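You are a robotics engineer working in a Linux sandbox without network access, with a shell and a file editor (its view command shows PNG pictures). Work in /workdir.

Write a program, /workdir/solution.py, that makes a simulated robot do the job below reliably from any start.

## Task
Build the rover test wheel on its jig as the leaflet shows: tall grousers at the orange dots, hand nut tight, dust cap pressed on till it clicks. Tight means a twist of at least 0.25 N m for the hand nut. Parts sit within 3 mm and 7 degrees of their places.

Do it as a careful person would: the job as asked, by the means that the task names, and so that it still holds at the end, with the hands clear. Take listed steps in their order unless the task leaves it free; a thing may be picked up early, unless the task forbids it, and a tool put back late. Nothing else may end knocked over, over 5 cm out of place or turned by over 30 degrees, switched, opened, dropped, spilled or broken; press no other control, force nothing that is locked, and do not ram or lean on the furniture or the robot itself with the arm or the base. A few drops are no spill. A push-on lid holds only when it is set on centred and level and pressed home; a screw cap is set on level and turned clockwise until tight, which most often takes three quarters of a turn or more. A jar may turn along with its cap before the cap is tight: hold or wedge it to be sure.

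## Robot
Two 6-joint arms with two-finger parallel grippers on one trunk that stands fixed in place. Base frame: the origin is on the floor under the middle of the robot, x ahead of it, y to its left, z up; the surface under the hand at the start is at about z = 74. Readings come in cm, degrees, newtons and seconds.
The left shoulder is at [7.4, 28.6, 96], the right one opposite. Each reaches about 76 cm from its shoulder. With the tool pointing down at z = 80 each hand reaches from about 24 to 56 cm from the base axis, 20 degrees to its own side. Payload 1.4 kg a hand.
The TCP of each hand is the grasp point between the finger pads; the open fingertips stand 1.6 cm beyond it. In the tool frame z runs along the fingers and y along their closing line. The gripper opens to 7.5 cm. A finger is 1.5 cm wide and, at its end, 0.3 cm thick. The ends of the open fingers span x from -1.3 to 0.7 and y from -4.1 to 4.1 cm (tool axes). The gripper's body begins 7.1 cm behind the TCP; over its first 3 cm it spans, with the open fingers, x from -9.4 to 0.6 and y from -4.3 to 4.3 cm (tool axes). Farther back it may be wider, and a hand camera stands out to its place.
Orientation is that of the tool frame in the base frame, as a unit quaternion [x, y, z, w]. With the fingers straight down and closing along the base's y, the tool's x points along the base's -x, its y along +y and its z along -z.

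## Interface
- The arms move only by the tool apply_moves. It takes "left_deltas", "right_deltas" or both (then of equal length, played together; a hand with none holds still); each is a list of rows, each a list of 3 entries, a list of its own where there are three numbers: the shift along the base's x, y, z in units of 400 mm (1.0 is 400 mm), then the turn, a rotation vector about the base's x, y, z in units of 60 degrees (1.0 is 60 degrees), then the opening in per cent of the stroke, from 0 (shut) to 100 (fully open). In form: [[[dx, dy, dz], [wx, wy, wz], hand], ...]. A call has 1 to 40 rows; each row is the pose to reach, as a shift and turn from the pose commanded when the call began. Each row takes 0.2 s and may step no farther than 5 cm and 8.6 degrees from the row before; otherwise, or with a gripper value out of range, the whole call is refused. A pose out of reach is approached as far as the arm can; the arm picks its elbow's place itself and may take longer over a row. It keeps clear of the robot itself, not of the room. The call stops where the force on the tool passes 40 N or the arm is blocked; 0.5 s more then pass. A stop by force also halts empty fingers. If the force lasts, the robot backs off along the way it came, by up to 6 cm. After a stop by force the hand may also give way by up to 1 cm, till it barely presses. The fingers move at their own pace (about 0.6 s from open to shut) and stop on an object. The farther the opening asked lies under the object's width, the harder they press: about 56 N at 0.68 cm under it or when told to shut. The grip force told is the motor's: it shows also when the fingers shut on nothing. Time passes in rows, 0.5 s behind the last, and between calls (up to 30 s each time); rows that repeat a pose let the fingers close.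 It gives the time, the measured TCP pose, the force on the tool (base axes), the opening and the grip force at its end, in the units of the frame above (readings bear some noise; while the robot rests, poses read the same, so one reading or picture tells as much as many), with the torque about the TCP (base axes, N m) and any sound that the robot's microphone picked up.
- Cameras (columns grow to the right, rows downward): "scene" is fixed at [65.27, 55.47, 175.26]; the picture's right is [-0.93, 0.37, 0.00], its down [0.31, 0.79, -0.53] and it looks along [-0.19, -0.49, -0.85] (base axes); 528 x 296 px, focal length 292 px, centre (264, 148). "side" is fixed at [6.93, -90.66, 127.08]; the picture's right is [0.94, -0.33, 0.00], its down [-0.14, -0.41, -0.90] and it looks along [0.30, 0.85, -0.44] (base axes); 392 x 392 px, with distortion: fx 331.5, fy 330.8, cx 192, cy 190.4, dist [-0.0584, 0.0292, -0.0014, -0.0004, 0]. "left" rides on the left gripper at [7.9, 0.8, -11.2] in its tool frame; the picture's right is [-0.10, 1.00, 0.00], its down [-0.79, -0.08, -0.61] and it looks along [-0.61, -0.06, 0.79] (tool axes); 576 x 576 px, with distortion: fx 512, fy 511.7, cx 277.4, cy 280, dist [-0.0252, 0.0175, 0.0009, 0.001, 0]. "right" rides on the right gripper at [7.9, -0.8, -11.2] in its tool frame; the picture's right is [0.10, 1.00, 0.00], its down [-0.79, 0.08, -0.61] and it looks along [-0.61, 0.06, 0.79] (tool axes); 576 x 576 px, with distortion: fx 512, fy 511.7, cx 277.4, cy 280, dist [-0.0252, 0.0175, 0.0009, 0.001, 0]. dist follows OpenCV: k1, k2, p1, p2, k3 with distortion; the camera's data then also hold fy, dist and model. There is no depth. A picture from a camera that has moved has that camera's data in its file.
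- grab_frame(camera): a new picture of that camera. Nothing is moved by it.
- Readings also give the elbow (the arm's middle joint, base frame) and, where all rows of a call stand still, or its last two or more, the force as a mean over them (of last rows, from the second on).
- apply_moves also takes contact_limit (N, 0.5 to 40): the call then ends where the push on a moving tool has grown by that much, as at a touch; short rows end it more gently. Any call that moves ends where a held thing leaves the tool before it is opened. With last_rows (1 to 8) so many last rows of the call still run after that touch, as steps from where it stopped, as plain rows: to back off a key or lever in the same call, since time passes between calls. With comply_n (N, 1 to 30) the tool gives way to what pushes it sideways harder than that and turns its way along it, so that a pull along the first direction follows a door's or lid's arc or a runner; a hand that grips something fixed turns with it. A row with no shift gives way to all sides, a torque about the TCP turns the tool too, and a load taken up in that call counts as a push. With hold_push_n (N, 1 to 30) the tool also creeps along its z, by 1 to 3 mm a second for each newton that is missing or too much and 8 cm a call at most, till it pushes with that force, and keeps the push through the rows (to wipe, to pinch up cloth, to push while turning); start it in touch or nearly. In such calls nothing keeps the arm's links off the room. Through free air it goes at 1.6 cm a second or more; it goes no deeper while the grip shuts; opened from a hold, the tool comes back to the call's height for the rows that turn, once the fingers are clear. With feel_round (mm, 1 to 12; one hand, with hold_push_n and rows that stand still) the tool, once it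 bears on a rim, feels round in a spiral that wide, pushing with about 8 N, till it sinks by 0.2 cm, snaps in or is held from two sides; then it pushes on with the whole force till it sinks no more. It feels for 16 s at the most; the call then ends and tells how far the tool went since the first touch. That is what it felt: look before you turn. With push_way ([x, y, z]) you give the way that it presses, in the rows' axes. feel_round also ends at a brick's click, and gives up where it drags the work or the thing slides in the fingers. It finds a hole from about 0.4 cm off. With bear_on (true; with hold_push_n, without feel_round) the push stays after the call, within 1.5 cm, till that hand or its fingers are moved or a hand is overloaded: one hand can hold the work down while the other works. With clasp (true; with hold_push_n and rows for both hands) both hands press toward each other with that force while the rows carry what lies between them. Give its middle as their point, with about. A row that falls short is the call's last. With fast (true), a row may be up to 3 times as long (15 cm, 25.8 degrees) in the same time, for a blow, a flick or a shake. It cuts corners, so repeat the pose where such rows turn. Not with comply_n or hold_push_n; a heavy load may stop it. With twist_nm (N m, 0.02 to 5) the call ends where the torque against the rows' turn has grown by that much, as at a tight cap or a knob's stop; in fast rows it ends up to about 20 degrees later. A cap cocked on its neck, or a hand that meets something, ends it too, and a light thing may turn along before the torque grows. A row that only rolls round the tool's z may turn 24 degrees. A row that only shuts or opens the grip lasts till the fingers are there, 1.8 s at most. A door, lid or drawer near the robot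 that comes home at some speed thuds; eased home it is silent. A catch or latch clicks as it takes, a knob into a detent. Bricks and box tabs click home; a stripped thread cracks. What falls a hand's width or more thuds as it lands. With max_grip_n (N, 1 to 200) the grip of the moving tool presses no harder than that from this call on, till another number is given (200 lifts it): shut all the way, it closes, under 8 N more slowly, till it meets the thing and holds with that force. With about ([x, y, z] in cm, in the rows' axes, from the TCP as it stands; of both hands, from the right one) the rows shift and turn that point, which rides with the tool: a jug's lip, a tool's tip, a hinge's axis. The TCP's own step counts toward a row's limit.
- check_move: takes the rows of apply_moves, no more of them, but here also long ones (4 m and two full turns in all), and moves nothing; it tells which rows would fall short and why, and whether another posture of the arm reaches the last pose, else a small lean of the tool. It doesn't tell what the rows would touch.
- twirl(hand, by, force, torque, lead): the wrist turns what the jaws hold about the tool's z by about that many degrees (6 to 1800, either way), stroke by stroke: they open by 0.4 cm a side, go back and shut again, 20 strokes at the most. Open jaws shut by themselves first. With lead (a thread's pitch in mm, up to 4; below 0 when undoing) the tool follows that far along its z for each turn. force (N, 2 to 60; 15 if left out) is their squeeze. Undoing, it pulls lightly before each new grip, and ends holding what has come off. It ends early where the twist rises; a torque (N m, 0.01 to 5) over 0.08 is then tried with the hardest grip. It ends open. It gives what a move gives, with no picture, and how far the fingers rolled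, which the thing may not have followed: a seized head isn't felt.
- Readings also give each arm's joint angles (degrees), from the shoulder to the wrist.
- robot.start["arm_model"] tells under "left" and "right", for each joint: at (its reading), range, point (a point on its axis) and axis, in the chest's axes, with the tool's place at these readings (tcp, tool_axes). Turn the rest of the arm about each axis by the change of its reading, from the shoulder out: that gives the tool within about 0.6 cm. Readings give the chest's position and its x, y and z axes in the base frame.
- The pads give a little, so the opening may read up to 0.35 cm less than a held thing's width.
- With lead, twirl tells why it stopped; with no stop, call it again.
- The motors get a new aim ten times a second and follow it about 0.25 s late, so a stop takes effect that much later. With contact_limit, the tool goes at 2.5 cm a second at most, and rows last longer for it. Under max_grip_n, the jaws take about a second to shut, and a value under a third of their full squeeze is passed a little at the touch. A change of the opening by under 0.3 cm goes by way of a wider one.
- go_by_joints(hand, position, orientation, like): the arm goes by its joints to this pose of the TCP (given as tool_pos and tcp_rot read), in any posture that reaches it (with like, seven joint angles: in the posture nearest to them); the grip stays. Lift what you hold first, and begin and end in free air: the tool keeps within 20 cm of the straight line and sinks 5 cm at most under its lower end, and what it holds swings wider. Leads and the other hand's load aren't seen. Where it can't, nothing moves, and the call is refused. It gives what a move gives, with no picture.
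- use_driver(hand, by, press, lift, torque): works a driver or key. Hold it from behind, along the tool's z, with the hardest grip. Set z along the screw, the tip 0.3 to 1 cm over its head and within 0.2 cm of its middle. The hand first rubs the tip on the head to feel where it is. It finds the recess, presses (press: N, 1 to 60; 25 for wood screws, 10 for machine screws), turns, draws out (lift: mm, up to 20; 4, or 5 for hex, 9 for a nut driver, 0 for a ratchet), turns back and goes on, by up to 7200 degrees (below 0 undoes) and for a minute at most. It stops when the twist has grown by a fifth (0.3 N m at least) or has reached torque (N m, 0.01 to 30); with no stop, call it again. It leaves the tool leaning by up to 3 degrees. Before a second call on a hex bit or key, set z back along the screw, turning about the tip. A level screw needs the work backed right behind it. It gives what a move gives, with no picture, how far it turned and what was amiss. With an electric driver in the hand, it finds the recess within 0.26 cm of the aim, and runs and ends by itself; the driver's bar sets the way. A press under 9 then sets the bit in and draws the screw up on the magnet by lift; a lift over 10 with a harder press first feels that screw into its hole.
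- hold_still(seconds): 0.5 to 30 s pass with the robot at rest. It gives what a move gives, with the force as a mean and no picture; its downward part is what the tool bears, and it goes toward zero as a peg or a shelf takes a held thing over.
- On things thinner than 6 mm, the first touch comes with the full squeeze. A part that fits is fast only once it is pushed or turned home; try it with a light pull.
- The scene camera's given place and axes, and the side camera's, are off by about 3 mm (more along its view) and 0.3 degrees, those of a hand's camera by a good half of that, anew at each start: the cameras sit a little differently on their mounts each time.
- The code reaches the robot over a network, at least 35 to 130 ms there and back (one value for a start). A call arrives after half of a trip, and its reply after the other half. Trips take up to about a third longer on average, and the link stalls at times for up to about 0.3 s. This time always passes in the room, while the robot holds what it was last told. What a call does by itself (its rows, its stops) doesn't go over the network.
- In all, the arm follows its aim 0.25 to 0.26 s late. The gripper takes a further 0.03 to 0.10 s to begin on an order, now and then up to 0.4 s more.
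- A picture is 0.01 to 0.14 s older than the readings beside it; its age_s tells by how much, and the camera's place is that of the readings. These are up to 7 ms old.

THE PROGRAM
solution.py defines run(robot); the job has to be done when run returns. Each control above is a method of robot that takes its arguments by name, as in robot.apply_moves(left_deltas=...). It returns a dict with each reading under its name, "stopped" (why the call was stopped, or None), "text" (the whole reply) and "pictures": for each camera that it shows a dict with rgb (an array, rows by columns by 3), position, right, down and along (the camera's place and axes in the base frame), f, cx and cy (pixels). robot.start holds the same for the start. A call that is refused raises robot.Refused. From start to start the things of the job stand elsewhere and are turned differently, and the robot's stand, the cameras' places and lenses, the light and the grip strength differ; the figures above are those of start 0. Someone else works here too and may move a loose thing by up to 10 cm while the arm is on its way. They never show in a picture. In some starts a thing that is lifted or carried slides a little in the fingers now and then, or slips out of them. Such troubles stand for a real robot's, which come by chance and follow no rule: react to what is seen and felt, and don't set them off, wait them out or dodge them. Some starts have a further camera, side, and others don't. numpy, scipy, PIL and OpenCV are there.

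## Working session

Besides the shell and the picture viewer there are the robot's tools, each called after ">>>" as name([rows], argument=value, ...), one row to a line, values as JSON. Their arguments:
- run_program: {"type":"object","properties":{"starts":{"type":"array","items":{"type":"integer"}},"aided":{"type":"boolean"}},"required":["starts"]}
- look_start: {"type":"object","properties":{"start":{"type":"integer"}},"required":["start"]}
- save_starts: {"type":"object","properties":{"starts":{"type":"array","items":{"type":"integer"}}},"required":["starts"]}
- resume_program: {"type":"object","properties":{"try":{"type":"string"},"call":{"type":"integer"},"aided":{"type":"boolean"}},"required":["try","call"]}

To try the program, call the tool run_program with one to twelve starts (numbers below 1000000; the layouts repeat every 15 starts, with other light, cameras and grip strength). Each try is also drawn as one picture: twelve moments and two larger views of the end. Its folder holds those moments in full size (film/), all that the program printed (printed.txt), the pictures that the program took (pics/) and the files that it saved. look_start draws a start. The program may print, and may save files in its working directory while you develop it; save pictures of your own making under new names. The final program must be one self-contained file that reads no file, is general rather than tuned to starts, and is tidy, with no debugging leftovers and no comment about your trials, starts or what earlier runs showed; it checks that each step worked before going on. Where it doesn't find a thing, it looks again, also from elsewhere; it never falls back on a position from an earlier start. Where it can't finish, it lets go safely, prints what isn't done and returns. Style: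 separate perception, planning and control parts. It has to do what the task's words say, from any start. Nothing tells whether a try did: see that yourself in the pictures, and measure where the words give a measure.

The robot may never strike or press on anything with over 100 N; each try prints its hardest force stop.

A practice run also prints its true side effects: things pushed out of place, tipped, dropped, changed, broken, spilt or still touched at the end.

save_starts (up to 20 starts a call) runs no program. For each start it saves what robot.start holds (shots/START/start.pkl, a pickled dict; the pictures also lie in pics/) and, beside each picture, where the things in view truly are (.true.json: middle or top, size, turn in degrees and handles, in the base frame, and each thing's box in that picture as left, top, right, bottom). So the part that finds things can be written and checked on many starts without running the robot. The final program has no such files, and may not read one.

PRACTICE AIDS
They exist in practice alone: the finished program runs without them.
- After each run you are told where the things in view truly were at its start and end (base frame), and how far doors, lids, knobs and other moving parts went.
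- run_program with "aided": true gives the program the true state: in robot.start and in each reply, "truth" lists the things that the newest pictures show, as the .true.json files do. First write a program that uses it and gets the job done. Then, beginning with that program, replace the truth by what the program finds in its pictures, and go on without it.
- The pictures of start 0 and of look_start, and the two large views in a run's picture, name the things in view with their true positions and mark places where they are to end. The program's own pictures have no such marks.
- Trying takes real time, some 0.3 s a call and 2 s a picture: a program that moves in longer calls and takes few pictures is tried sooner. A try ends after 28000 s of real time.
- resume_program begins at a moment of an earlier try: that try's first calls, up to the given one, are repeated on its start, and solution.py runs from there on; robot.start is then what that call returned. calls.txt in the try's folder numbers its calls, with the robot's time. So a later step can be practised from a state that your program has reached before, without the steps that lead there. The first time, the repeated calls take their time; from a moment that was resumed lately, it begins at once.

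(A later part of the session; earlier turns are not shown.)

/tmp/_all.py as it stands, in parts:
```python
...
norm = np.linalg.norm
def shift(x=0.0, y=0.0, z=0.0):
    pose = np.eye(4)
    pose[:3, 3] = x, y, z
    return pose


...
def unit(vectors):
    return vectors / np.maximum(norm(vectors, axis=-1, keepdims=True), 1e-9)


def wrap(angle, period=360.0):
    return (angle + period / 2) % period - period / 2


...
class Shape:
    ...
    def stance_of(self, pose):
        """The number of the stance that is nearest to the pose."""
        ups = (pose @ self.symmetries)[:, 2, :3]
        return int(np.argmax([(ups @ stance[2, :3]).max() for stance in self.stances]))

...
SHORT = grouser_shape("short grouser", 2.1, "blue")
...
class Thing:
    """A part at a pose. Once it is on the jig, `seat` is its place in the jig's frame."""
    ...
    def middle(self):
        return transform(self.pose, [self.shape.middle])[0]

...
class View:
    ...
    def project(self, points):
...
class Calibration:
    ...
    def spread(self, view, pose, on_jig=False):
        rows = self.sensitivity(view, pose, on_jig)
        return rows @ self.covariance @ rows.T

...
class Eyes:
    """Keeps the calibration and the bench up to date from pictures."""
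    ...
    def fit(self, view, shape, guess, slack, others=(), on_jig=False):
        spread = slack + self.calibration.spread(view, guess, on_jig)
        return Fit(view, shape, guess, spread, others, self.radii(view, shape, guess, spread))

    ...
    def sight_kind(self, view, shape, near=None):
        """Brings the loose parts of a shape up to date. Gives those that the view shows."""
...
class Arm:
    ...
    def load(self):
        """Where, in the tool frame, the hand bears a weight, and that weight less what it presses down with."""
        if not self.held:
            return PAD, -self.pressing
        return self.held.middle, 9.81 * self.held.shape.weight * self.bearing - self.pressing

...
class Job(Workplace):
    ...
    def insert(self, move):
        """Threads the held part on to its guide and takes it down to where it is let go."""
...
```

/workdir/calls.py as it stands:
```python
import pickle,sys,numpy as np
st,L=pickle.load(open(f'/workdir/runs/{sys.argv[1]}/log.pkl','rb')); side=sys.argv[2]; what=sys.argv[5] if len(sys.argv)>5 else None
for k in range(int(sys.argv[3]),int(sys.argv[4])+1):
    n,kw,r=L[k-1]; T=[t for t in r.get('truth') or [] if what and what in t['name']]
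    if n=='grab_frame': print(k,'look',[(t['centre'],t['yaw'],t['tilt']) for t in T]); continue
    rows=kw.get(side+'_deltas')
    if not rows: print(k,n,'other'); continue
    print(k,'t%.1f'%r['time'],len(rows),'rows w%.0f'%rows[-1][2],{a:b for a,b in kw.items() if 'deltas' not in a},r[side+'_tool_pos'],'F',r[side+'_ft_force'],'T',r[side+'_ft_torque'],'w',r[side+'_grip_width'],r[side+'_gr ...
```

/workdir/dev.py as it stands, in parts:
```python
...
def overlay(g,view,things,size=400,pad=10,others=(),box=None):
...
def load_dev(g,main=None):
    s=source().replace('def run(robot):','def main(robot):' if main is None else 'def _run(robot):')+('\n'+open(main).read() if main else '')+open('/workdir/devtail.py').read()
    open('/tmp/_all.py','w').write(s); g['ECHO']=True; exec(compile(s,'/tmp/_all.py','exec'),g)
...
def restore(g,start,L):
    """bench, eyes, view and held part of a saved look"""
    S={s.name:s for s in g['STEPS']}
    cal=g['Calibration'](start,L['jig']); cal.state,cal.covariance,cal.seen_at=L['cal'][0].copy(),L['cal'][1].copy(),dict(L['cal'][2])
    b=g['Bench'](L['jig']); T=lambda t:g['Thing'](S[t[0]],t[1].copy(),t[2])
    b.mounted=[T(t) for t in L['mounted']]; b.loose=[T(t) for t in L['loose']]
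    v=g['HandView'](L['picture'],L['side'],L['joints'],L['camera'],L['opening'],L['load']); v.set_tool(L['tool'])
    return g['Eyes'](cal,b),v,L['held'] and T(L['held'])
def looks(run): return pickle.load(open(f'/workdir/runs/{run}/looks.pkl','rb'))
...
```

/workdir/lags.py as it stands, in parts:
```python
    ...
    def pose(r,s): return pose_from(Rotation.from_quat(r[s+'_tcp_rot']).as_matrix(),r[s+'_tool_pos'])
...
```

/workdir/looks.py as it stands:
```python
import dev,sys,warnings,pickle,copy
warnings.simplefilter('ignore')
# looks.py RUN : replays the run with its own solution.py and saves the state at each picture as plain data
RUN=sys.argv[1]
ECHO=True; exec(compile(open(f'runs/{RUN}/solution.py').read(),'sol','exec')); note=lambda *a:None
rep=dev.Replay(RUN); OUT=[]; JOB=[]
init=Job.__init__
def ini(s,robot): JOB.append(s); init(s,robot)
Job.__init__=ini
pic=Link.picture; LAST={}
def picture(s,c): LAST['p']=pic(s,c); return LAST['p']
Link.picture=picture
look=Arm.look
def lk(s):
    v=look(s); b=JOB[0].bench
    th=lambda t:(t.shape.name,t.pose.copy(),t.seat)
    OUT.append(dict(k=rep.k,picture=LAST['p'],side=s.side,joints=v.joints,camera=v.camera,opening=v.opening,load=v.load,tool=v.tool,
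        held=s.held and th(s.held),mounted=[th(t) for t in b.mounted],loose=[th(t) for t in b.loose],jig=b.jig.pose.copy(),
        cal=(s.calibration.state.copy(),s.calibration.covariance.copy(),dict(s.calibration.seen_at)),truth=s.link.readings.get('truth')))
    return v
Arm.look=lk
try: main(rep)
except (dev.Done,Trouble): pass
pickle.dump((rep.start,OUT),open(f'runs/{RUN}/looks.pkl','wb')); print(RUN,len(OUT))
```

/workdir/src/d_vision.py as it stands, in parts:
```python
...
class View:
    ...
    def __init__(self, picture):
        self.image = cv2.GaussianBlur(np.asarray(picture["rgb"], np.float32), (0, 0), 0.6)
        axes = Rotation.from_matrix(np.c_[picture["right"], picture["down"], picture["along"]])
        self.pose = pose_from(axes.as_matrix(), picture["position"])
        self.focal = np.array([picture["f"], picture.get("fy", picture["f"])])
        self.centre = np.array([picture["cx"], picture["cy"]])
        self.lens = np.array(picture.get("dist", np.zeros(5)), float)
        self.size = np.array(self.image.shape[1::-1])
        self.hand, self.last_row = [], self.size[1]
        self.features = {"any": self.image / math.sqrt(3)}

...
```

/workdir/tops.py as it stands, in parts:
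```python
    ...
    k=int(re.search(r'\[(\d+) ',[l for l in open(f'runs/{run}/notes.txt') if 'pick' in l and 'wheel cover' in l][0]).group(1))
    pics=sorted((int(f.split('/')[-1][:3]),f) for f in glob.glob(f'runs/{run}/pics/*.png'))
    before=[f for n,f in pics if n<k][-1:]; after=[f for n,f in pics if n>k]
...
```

View /tmp/sheet.png

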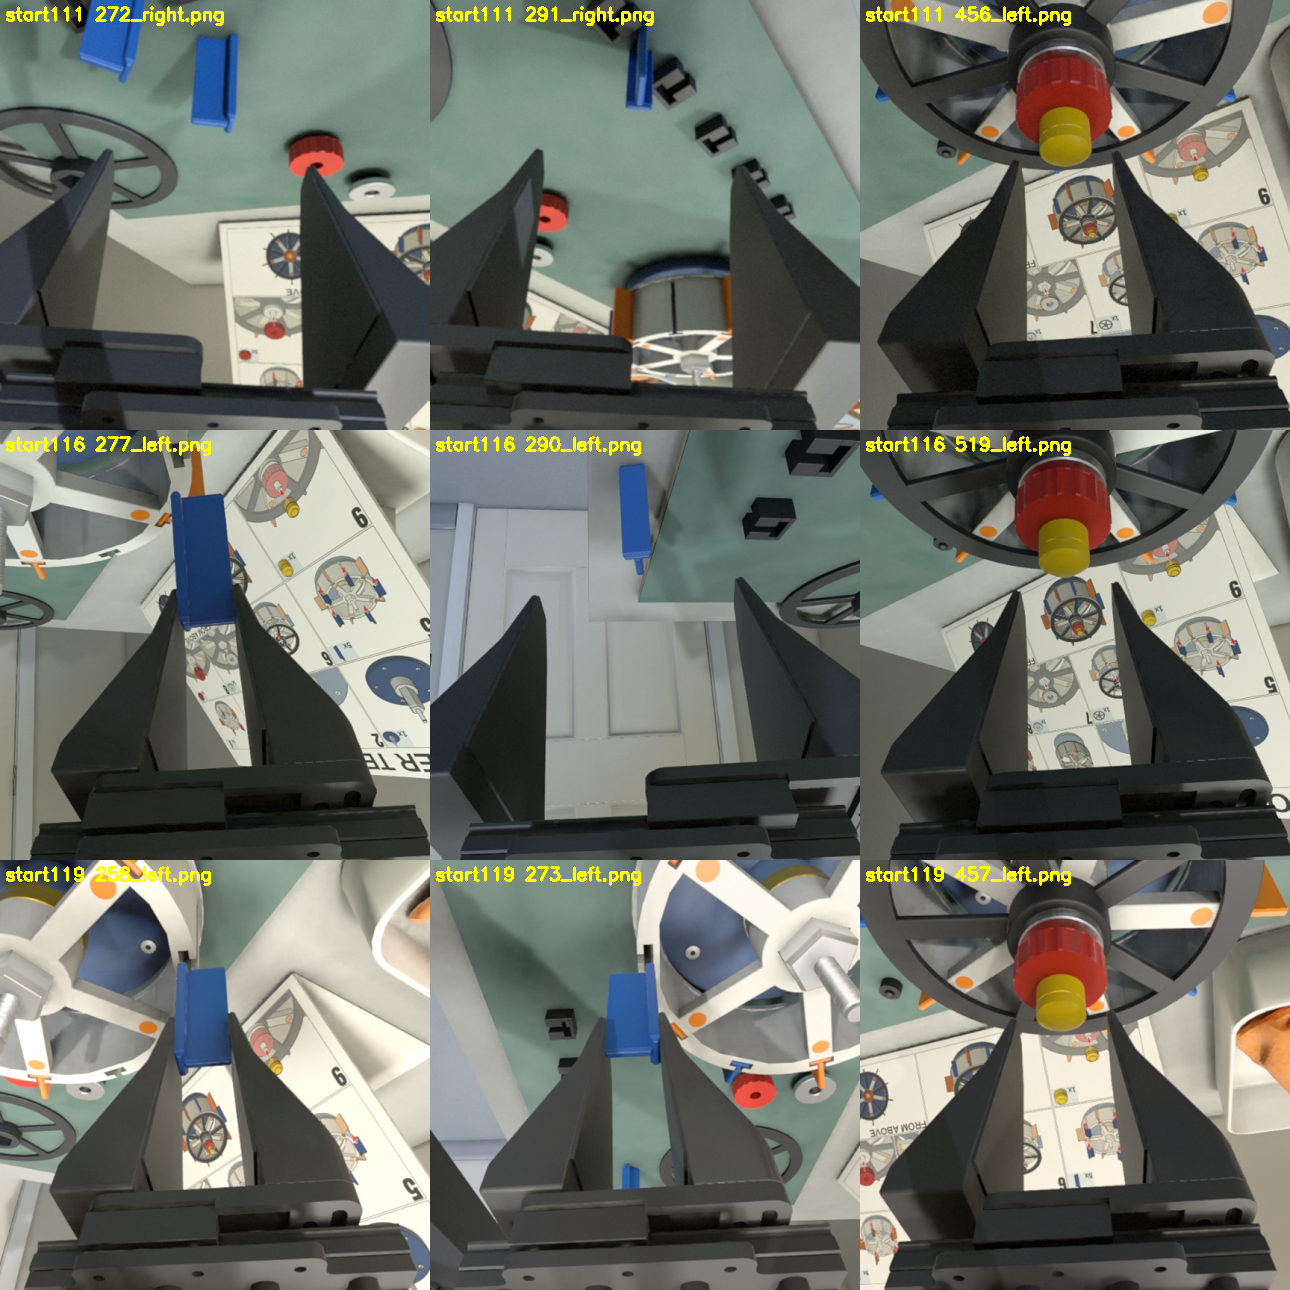

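```bash
cd /workdir && cat runs/026_start116/pics/519_left.json | head -c 600; cat > seats.py <<'E'
"""seats.py run:x:y:angle ... : the latest pictures that show a grouser's seat from outside"""
import sys,glob,cv2,json,numpy as np
rows=[]
for arg in sys.argv[1:]:
    run,x,y,a=arg.split(':'); a=np.radians(float(a)); out=np.array([np.cos(a),np.sin(a),0]); p=np.array([float(x),float(y),82])+9.5*out
    ims=[]
    for f in sorted(glob.glob(f'runs/{run}/pics/*.png'),key=lambda f:-int(f.split('/')[-1].split('_')[0])):
        c=json.load(open(f[:-3]+'json')); c=c.get('camera',c) if isinstance(c.get('camera'),dict) else c
        d=p-np.array(c['position']); l=np.array([c['right'],c['down'],c['along']])@d
        u=l[:2]/l[2]*c['f']+(c['cx'],c['cy'])
        if l[2]>5 and 25<u[0]<550 and 25<u[1]<(400 if 200<u[0]<400 else 260) and -d@out/np.linalg.norm(d)>-0.45:
            z=l[2]/c['f']*26; M=np.array([[z,0,150-z*u[0]],[0,z,150-z*u[1]]])
            im=cv2.warpAffine(cv2.imread(f),M,(300,300)); im=(255*(im/255)**.7).astype('uint8'); cv2.circle(im,(150,150),45,(0,255,0),1)
            cv2.putText(im,run[9:]+' '+arg.split(':')[3]+' '+f.split('/')[-1],(5,18),0,.55,(0,255,255),2); ims.append(im)
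        if len(ims)==12: break
    ims=ims[::3]
    while len(ims)<4: ims.append(np.zeros((300,300,3),'uint8'))
    rows.append(np.hstack(ims))
cv2.imwrite('/tmp/sheet.png',np.vstack(rows))
E
python seats.py 026_start111:45.5:3.2:-146 026_start116:55.4:3.3:106 026_start116:55.4:3.3:-38 026_start119:45.5:13.2:143 026_start119:45.5:13.2:107
```

```text
{"position": [43.86, 9.73, 98.19], "right": [0.5597, 0.8286, -0.0073], "down": [0.2019, -0.1278, 0.971], "along": [0.8037, -0.545, -0.2388], "f": 512.0, "cx": 277.4, "cy": 280.0, "fy": 511.7, "dist": [-0.0252, 0.0175, 0.0009, 0.001, 0], "model": "radial", "age_s": 0.014}
```

View /tmp/sheet.png

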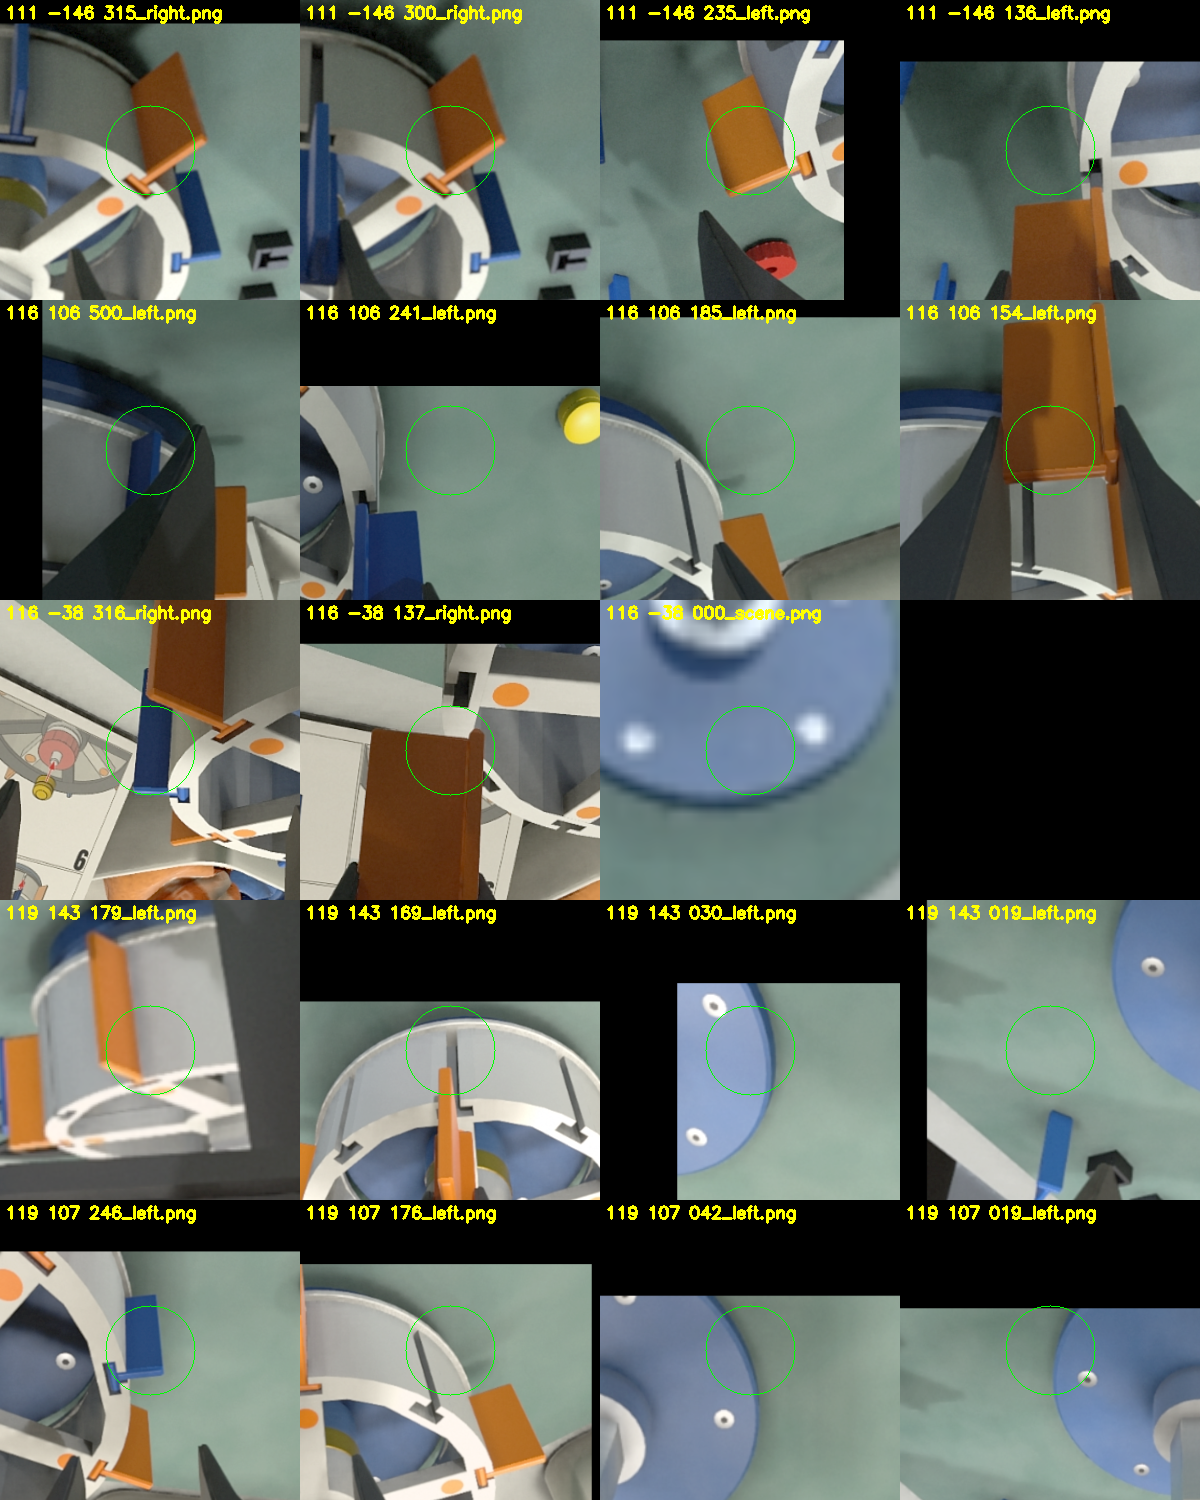

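```bash
cd /workdir && awk -F'[][ ]' '$2>=266 && $2<=330' runs/026_start114/notes.txt | grep -v "surprise\|holders\|snap" | cut -c1-170; echo; awk -F'[][ ]' '$2>=262 && $2<=290' runs/026_start121/notes.txt | grep -v "surprise\|holders\|snap" | cut -c1-170
```

```text
[268 t558 cpu93]  miss [ 0.26 -0.07  0.3 ] width 1.95 2.10
[270 t560 cpu93] TROUBLE the short grouser has slipped out of the fingers
[274 t566 cpu94] search []
[276 t572 cpu96] pick right short grouser [ 25.99 -18.15  74.48] change [-0.06  0.06  0.09  0.16 -0.02  0.11] cost 1.79 stage
[279 t579 cpu96]  miss [-0.06 -0.1   0.29] width 1.98 2.10
[281 t580 cpu96]   held 0.85 55.00 [ 0.01  0.   -0.04  0.25 -0.26 -0.05]
[283 t584 cpu97]   held 0.98 62.00 [-0.01 -0.11 -0.05  1.14 -0.15 -0.08]
[284 t588 cpu97]  set down [ 0.04 -0.11  0.   -0.1  -0.05 -0.07]
[289 t595 cpu98] pick right short grouser [ 35.93 -33.5   75.97] change [   1.85    1.03    0.03   -1.22   -0.3  -148.45] cost 1.56 stage
[289 t595 cpu98] TROUBLE the short grouser has moved
[294 t608 cpu100] pick left short grouser [ 36.01 -33.7   75.42] change [  2.02  -0.    -0.21  -0.12   0.45 148.26] cost 2.11 stage
[294 t608 cpu100] TROUBLE the short grouser has moved
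[299 t622 cpu101] pick right short grouser [ 35.92 -33.51  76.02] change [   1.72    1.11    0.2     0.18    0.19 -148.44] cost 1.95 stage
[299 t622 cpu101] TROUBLE the short grouser has moved
[304 t635 cpu103] pick left short grouser [ 36.01 -33.71  75.44] change [  2.04   0.02  -0.21  -0.07  -0.25 148.46] cost 2.14 stage
[304 t635 cpu103] TROUBLE the short grouser has moved
[309 t649 cpu106] pick right short grouser [ 35.8  -33.59  75.74] change [ 0.02  0.08  0.21  1.96 -0.34 12.29] cost 1.92 stage
[312 t658 cpu107]  miss [-0.15  0.01 -0.37] width 2.00 2.10
[314 t660 cpu107]   held 0.90 101.00 [-0.01 -0.17  0.03  2.5  -0.58 -2.17]
[316 t666 cpu107]   held 0.95 104.00 [ 0.01 -0.17  0.02 -6.82  0.21  0.61]
[317 t670 cpu108]  set down [-0.06 -0.16  0.01 -1.72 -0.51 -0.75]
[323 t683 cpu109] pick left short grouser [32.92  7.25 77.7 ] change [ 0.16  0.44  0.08  0.04  0.21 -1.95] cost 1.10 seat
[326 t690 cpu109]  miss [ 0.07 -0.08  0.04] width 1.27 1.40
[328 t692 cpu109]   held 0.95 107.00 [-0.11 -0.01  0.07 -0.56 -0.26  0.08]
[330 t696 cpu109]   held 0.92 101.00 [ 0.08 -0.   -0.03  0.04  0.79 -0.21]
[330 t696 cpu110]   wheel 0.78 53.00 20
[330 t696 cpu110]   err [ 0.01 -0.07  0.65  0.03  0.91 -0.83]

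[263 t533 cpu99]   held 0.86 89.00 [ 0.01  0.15 -0.    0.18  0.23  0.3 ]
[265 t537 cpu100]   held 0.85 88.00 [-0.02 -0.03 -0.04  0.04 -0.08 -0.63]
[266 t540 cpu100]  set down [-0.17 -0.    0.06  0.19 -0.07 -0.49]
[271 t548 cpu101] pick right short grouser [ 37.84 -32.66  76.18] change [   1.82    1.24    0.3    -0.14   -0.03 -148.45] cost 1.55 stage
[271 t548 cpu101] TROUBLE the short grouser has moved
[276 t561 cpu102] pick left short grouser [ 38.01 -32.71  75.46] change [  2.23   0.12  -0.15   0.24   0.11 148.16] cost 1.43 stage
[276 t561 cpu102] TROUBLE the short grouser has moved
[281 t574 cpu107] pick right short grouser [ 37.76 -32.67  75.75] change [ 0.11  0.08  0.19  0.59 -0.07 13.31] cost 1.58 stage
[284 t585 cpu108]  miss [-0.   -0.15 -0.04] width 2.00 2.10
[286 t586 cpu108]   held 0.87 101.00 [ 0.   -0.03 -0.03  0.5  -0.16 -1.9 ]
[288 t593 cpu108]   held 0.88 100.00 [-0.01 -0.08  0.01 -1.35  0.19 -0.78]
[289 t596 cpu109]  set down [ 0.03 -0.16 -0.01  0.47  0.14 -0.1 ]
```

```bash
cd /workdir && awk -F'[][ ]' '$2>=255 && $2<=280' runs/026_start115/notes.txt | grep -v "surprise\|holders\|snap" | cut -c1-170; echo; awk -F'[][ ]' '$2>=385 && $2<=452' runs/026_start116/notes.txt | grep -v "surprise\|holders\|snap" | cut -c1-150; python calls.py 026_start116 left 408 415; python calls.py 026_start118 left 440 447
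```

```text
[255 t528 cpu89]  lower 4.40 [-0.04 -0.07  0.37  0.12  0.07  0.18]
[256 t530 cpu89]  lower 2.40 [-0.03 -0.09  0.77  0.26  0.1   0.07]
[259 t532 cpu89]   wheel 0.95 287.00 20
[259 t532 cpu90]   seated short grouser (0.45, 29.0, array([ 0.01,  0.26,  1.93,  0.64, -0.18, -1.14]))
[259 t532 cpu90]  STANDING 0.00
[261 t540 cpu93] pick right short grouser [ 25.38 -24.61  75.08] change [ 0.03 -0.04 -0.02 -0.33 -0.01 -0.09] cost 0.96 stage
[264 t546 cpu93]  miss [-0.06  0.01 -0.11] width 1.25 0.40
[264 t546 cpu93] TROUBLE the fingers missed the short grouser
[268 t554 cpu94] search []
[270 t561 cpu96] pick right short grouser [ 25.38 -24.48  75.13] change [ 0.08 -0.07 -0.05 -0.03 -0.02 -0.15] cost 1.66 stage
[273 t567 cpu97]  miss [-0.17 -0.04 -0.12] width 0.31 0.40
[275 t568 cpu97]   held 0.00 0.00 [ 0.  0.  0.  0.  0. -0.]
[277 t575 cpu97]   held 0.00 0.00 [-0. -0. -0.  0.  0.  0.]
[278 t578 cpu97]  set down [ 0.11 -0.16 -0.01  0.06 -0.26  0.27]

[385 t834 cpu117]   stroke 0.22 0.14 [ 0.08 -0.09 10.72] 33.40
[388 t847 cpu117]   stroke 0.17 0.17 [ 0.13  0.02 10.59] 33.70
[391 t858 cpu117]   stroke 0.11 0.17 [ 0.18  0.03 10.39] 34.40
[394 t865 cpu117] STOP stopped in row 4 (left hand): the torque grew by the amount asked; the commanded pose is now the measured one []
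[396 t868 cpu117]   twist 27.92 -0.20 [-0.12, -0.08, -0.07] 55.70
[397 t868 cpu117]   twist 25.92 -0.07 [0.0, 0.03, 0.07] 55.50
[398 t869 cpu117]   twist 23.92 -0.09 [-0.07, -0.06, 0.05] 55.70
[399 t870 cpu117]   twist 21.92 -0.05 [0.0, 0.14, 0.07] 54.90
[400 t872 cpu118]   twist 19.92 -0.11 [-0.09, -0.16, 0.0] 55.70
[401 t872 cpu118]   twist 17.92 0.04 [0.08, 0.13, 0.12] 54.70
[403 t877 cpu118]   stroke 0.06 0.14 [ 0.06 -0.09 10.22] 34.50
[406 t888 cpu118]   stroke 0.01 0.18 [ 0.16  0.12 10.1 ] 33.70
[409 t900 cpu118]   stroke 0.00 0.31 [ 0.14  0.11 10.44] 34.70
[412 t910 cpu118] STOP stopped in row 13 (left hand): the held thing left the tool; the commanded pose is now the measured one []
[413 t911 cpu118] TROUBLE the fingers missed the nut
[417 t918 cpu118]   wheel 0.88 99.00 20
[417 t918 cpu119]   seated hand nut (0.81, 124.0, array([ 0.07, -0.04,  0.01,  0.25,  0.32,  0.24]))
[417 t918 cpu119]  screw left 36.00 -92.00 135.00 0.01
[420 t924 cpu119]   twist 34.00 0.13 [0.13, -0.04, 0.26] 56.80
[421 t925 cpu119]   twist 32.00 0.23 [0.08, -0.08, 0.36] 56.60
[422 t926 cpu119]   twist 30.00 0.27 [-0.18, -0.1, 0.4] 57.60
[423 t927 cpu119]   twist 28.00 0.69 [0.27, 0.37, 0.78] 56.90
[424 t928 cpu119]   twist 26.00 0.44 [-0.07, -0.07, 0.62] 57.10
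[425 t929 cpu119]   twist 24.00 0.36 [-0.14, -0.06, 0.5] 57.50
[426 t930 cpu119]   twist 22.00 0.40 [-0.16, -0.07, 0.54] 57.60
[427 t931 cpu119]   twist 20.00 0.47 [-0.11, -0.04, 0.61] 56.90
[428 t932 cpu119]   twist 18.00 0.59 [0.06, 0.15, 0.72] 57.60
[429 t933 cpu119]   twist 16.00 0.50 [0.04, 0.1, 0.63] 57.30
[430 t934 cpu119]   twist 14.00 0.61 [-0.12, 0.11, 0.75] 57.10
[431 t935 cpu119]   twist 12.00 0.51 [-0.09, 0.09, 0.65] 57.20
[432 t936 cpu119]   twist 10.00 0.60 [-0.04, 0.12, 0.74] 56.70
[433 t937 cpu119]   twist 8.00 0.55 [-0.03, 0.17, 0.7] 57.40
[434 t938 cpu119]   twist 6.00 0.52 [-0.15, 0.1, 0.67] 57.60
[435 t939 cpu119]   twist 4.00 0.52 [-0.04, 0.11, 0.67] 56.50
[436 t940 cpu119]   twist 2.00 0.84 [0.13, 0.36, 0.97] 57.10
[437 t941 cpu119]   twist 0.00 0.59 [-0.11, 0.12, 0.73] 57.10
[438 t942 cpu119]   twist -2.00 0.50 [-0.13, 0.14, 0.64] 56.90
[439 t943 cpu119]   twist -4.00 0.08 [-0.07, -0.03, 0.24] 55.20
[440 t944 cpu119]   twist -6.00 0.31 [0.23, 0.11, 0.46] 53.30
[441 t945 cpu119]   twist -8.00 0.41 [0.14, 0.09, 0.57] 54.10
[442 t946 cpu119]   twist -10.00 0.44 [0.01, -0.02, 0.6] 53.50
[443 t947 cpu119]   twist -12.00 0.61 [0.03, 0.01, 0.76] 53.20
[444 t948 cpu119]   twist -14.00 0.70 [0.13, 0.17, 0.85] 53.90
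[445 t948 cpu119]   twist -16.00 0.76 [0.09, 0.16, 0.92] 54.00
[448 t951 cpu119]   wheel 0.93 90.00 20
[448 t951 cpu120]   seated hand nut (0.83, 145.0, array([-0.13,  0.01,  0.08,  0.1 ,  0.09, -0.92]))
[448 t951 cpu120]  STANDING 0.08
[450 t956 cpu121] pick left dust cap [51.78 21.45 75.72] change [ 0.06 -0.02 -0.16  0.16  0.12  0.  ] cost 0.51 seat
408 t894.4 1 rows w0 {'max_grip_n': 40} [54.46, 1.08, 89.08] F [3.7, -2.6, 0.9] T [0.07, 0.28, 0.0] w 3.9 34.2 
409 t899.6 19 rows w0 {'twist_nm': 0.15} [55.14, 3.45, 89.62] F [-3.7, -1.6, -0.5] T [-0.03, 0.6, 0.28] w 3.93 34.7 
410 t904.2 20 rows w72 {} [54.41, 1.39, 89.43] F [-4.7, 4.3, 0.7] T [-0.04, -0.01, -0.06] w 5.43 1.2 
411 t906.1 1 rows w0 {'max_grip_n': 40} [54.43, 1.13, 89.09] F [3.7, -3.0, 1.6] T [0.09, 0.08, 0.04] w 3.87 33.5 
412 t910.1 19 rows w0 {'twist_nm': 0.15} [55.5, 1.24, 91.98] F [-6.8, 3.2, 0.2] T [-0.09, -0.09, 0.02] w 0.03 0.0 row 13 (left hand): the held thing left the tool;
413 t910.9 1 rows w0 {'max_grip_n': 200} [55.55, 1.33, 92.02] F [0.9, -0.5, 0.4] T [0.0, 0.01, 0.0] w 0.0 44.2 
414 t911.8 2 rows w72 {} [55.53, 1.47, 91.93] F [-1.3, -0.2, 0.1] T [0.01, -0.02, -0.05] w 5.45 0.0 
415 t913.0 3 rows w72 {} [55.6, 1.85, 95.64] F [-6.2, 2.7, -1.9] T [-0.02, -0.1, 0.02] w 5.45 0.0 
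440 apply_moves other
441 apply_moves other
442 apply_moves other
443 apply_moves other
444 apply_moves other
445 apply_moves other
446 apply_moves other
447 apply_moves other
```

```bash
cd /workdir && for s in 110 111 112 113 114 115 116 117 118 119 120 121; do echo "$s $(grep ' screw' runs/026_start$s/notes.txt | head -1 | cut -d']' -f2) g$(grep '  twist' runs/026_start$s/notes.txt | tail -1 | awk '{print $NF}')"; echo "   z: $(grep '  stroke' runs/026_start$s/notes.txt | sed 's/.*\[//; s/\].*//' | awk '{printf "%.1f ", $3}')";  echo "   T: $(grep '  twist' runs/026_start$s/notes.txt | awk '{printf "%.2f ", $6}' | sed 's/0\././g')"; done; python calls.py 026_start118 right 440 447; python looks.py 026_start114 | tail -2;  python looks.py 026_start121 | tail -2
```

```text
110   screw right 100.00 -36.00 127.50 0.96 g59.10
   z: 11.4 11.8 11.7 11.4 11.5 11.4 11.4 11.3 11.3 11.4 11.0 11.2 11.1 11.0 11.0 11.0 11.4 
   T: -.01 -.05 -.01 -.00 .07 .20 .26 .27 .25 .25 .28 .28 .29 .40 .71 .51 .57 .58 .50 .73 .75 .70 
111   screw left 36.00 -104.00 157.50 0.98 g46.00
   z: 11.8 11.6 11.6 11.6 11.6 11.5 11.5 11.3 11.3 11.3 11.2 11.0 11.0 11.1 10.9 10.9 
   T: .33 .46 .49 .59 .35 .31 .20 .35 .40 .57 .66 .80 
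112   screw left 44.00 -96.00 157.50 0.99 g51.00
   z: 11.5 11.7 11.6 11.8 11.5 11.5 11.5 11.4 11.4 11.3 11.3 11.2 11.2 10.9 11.0 10.9 
   T: -.04 -.05 -.08 -.05 -.06 -.06 .30 .42 .61 .73 .56 
113   screw right 106.00 -34.00 157.50 1.01 g58.00
   z: 11.4 11.7 11.7 11.5 11.6 11.6 11.5 11.4 11.3 11.1 11.2 11.3 11.1 11.1 11.1 11.0 
   T: -.07 -.02 -.02 -.03 -.01 -.04 .34 .48 .48 .61 .58 .57 
114   screw left 44.00 -96.00 142.50 0.99 g48.50
   z: 12.1 11.6 11.6 11.7 11.5 11.5 11.3 11.4 11.2 11.2 11.2 11.1 11.1 11.2 11.1 11.0 
   T: -.04 -.03 -.08 -.05 -.04 -.04 .25 .30 .34 .32 .27 .20 .11 .46 .45 .50 .53 .61 .61 .63 
115   screw right 98.00 -42.00 150.00 0.98 g53.00
   z: 11.7 11.7 11.7 11.5 11.6 11.5 11.4 11.4 11.2 11.3 11.2 11.3 11.1 11.1 11.0 10.9 
   T: .05 .10 .09 .13 .08 .12 .20 .43 .41 .41 .45 .58 .57 .59 
116   screw left 36.00 -92.00 135.00 0.85 g54.00
   z: 11.8 11.8 11.5 11.4 11.1 10.9 10.5 10.0 10.0 10.1 10.5 10.8 10.7 10.6 10.4 10.2 10.1 10.4 
   T: -.04 -.04 -.04 -.01 -.05 -.02 -.07 -.08 -.03 -.04 -.03 -.06 -.20 -.07 -.09 -.05 -.11 .04 .13 .23 .27 .69 .44 .36 .40 .47 .59 .50 .61 .51 .60 .55 .52 .52 .84 .59 .50 .08 .31 .41 .44 .61 .70 .76 
117   screw left 36.00 -96.00 135.00 1.01 g54.10
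   z: 12.2 11.7 11.8 11.4 11.7 11.6 11.6 11.5 11.5 11.1 11.2 11.2 11.3 11.0 11.2 10.8 
   T: -.26 .09 -.07 -.01 -.10 -.04 -.03 .19 .56 .21 .21 .26 .35 .33 .30 .89 .42 .36 .42 .54 .56 .57 .58 
118   screw right 96.00 -32.00 135.00 0.96 g55.80
   z: 11.9 11.7 11.6 11.5 11.4 11.4 11.4 11.6 11.6 11.3 11.5 11.2 11.2 11.0 10.9 11.0 10.9 10.9 
   T: -.14 -.10 -.07 -.14 -.15 -.16 .03 .05 .03 .06 .08 .11 .05 .19 .90 .69 .34 .19 .23 .19 .29 .65 .46 .51 .50 .63 1.00 .71 
119   screw left 48.00 -92.00 157.50 0.96 g57.10
   z: 11.8 11.8 11.7 11.5 11.6 11.5 11.4 11.4 11.4 11.3 11.2 11.0 11.0 10.9 10.9 
   T: -.04 -.02 -.04 -.03 -.04 -.03 .01 -.01 -.02 .00 -.02 -.05 .37 .38 .53 .60 .48 .55 .61 .59 
120   screw right 106.00 -34.00 157.50 0.99 g56.00
   z: 11.7 11.7 11.7 11.6 11.6 11.4 11.4 11.3 11.4 11.2 11.2 11.3 11.1 11.2 11.0 10.9 
   T: .15 .46 .56 .59 .61 
121   screw left 44.00 -92.00 127.50 0.94 g55.10
   z: 11.6 11.9 11.7 11.7 11.7 11.6 11.5 11.4 11.4 11.2 11.3 11.2 11.1 11.0 11.1 10.9 11.0 
   T: .26 .16 .22 .22 .22 .38 .35 .45 .45 .49 .64 .92 .52 .72 .78 .78 
440 t930.8 1 rows w0 {'max_grip_n': 40} [50.75, -2.51, 87.71] F [4.6, 1.1, -0.6] T [0.09, -0.11, 0.05] w 3.89 36.4 
441 t935.1 17 rows w0 {'twist_nm': 0.15} [50.52, -2.43, 87.31] F [-3.9, -8.1, -0.2] T [-0.02, 0.08, 0.2] w 3.84 34.4 
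442 t939.7 20 rows w72 {} [50.71, -2.63, 88.23] F [-14.8, -3.2, -1.6] T [-0.04, -0.06, -0.08] w 5.44 0.2 
443 t941.1 1 rows w0 {'max_grip_n': 40} [51.03, -2.64, 88.13] F [-4.8, -0.4, 0.3] T [-0.03, -0.18, -0.08] w 3.89 35.6 
444 t945.6 19 rows w0 {'twist_nm': 0.15} [47.62, -2.24, 85.85] F [6.0, 7.2, 0.5] T [-0.05, 0.08, 0.02] w 0.5 0.1 row 18 (right hand): the held thing left the tool
445 t946.4 1 rows w0 {'max_grip_n': 200} [47.54, -2.32, 85.73] F [-1.0, -0.4, -0.5] T [0.0, 0.01, -0.01] w 0.0 46.5 
446 t947.3 2 rows w72 {} [47.75, -2.22, 85.83] F [3.4, 3.5, 0.4] T [-0.04, 0.11, 0.07] w 5.38 0.1 
447 t948.5 3 rows w72 {} [48.16, -2.29, 90.1] F [-0.3, -0.5, -1.9] T [0.09, -0.06, 0.02] w 5.38 0.1 
The wheel is built: the hand nut bore 0.61 N m and the dust cap clicked.
026_start114 119
The wheel is built: the hand nut bore 0.72 N m and the dust cap clicked.
026_start121 116
```

```bash
cd /workdir && cat > /tmp/flip.py <<'E'
import sys; sys.path.insert(0,'/workdir')
import dev,warnings
warnings.simplefilter('ignore')
dev.load_dev(globals()); note=lambda *a:None
ims=[]
orig=Eyes.rate
def rate(self,view,field,fit,floor,trust=1.0):
    r=orig(self,view,field,fit,floor,trust)
    if fit.shape is SHORT and SHORT.stance_of(fit.pose)==2 and norm(Thing(SHORT,fit.pose).middle[:2]-C)<3:
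        key=int(round(wrap(math.degrees(math.atan2(fit.pose[1,0],fit.pose[0,0])))/45))
        sc=r[0] if r else -1
        if key not in B or sc>B[key][0]: B[key]=(sc,fit.count,fit.support,fit.error,Thing(SHORT,fit.pose).middle[2],Thing(SHORT,fit.pose))
    return r
Eyes.rate=rate
for run,ks,C in (('026_start114',(289,294,309),(36,-33.6)),('026_start121',(271,276,281),(38,-32.7))):
  st,L=dev.looks(run)
  for l in L:
    if l['k'] not in ks: continue
    eyes,v,_=dev.restore(globals(),st,l); b=eyes.bench; eyes.fallen={SHORT} if '114' in run or l['k']>271 else set(); B={}
    eyes.sight_kind(v,SHORT)
    best=sorted(B.values(),key=lambda x:-x[0])[:2]
    print(l['k'],'elev',round(math.degrees(math.asin(unit(v.pose[:3,3]-best[0][5].middle)[2]))),'sigma z',math.sqrt(eyes.calibration.spread(v,shift(*C,76))[2,2]).__round__(2),[np.round(x[:5],2).tolist() for x in best])
    for x in (best+best)[:2]: ims.append(dev.overlay(globals(),v,[x[5]],300,box=(*v.project([best[0][5].middle])[0],90)))
while len(ims)%4: ims.append(ims[0]*0)
cv2.imwrite('/tmp/sheet.png',np.vstack([np.hstack(ims[i:i+4]) for i in range(0,len(ims),4)]))
E
python /tmp/flip.py
```

```text
289 elev 70 sigma z 0.1 [[67.56, 103.0, 0.81, 0.24, 75.97], [61.33, 84.0, 0.66, 0.26, 75.57]]
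294 elev 25 sigma z 0.16 [[75.22, 88.0, 0.96, 0.12, 75.42], [-1.0, 42.0, 0.45, 0.28, 75.31]]
309 elev 72 sigma z 0.1 [[76.3, 121.0, 0.92, 0.17, 75.74], [60.34, 100.0, 0.78, 0.29, 75.95]]
271 elev 70 sigma z 0.13 [[65.94, 102.0, 0.78, 0.2, 76.18], [58.18, 84.0, 0.64, 0.3, 75.66]]
276 elev 35 sigma z 0.15 [[77.05, 93.0, 0.98, 0.18, 75.46], [-1.0, 50.0, 0.52, 0.44, 75.65]]
281 elev 70 sigma z 0.13 [[75.78, 119.0, 0.9, 0.13, 75.75], [60.61, 102.0, 0.77, 0.3, 76.22]]
```

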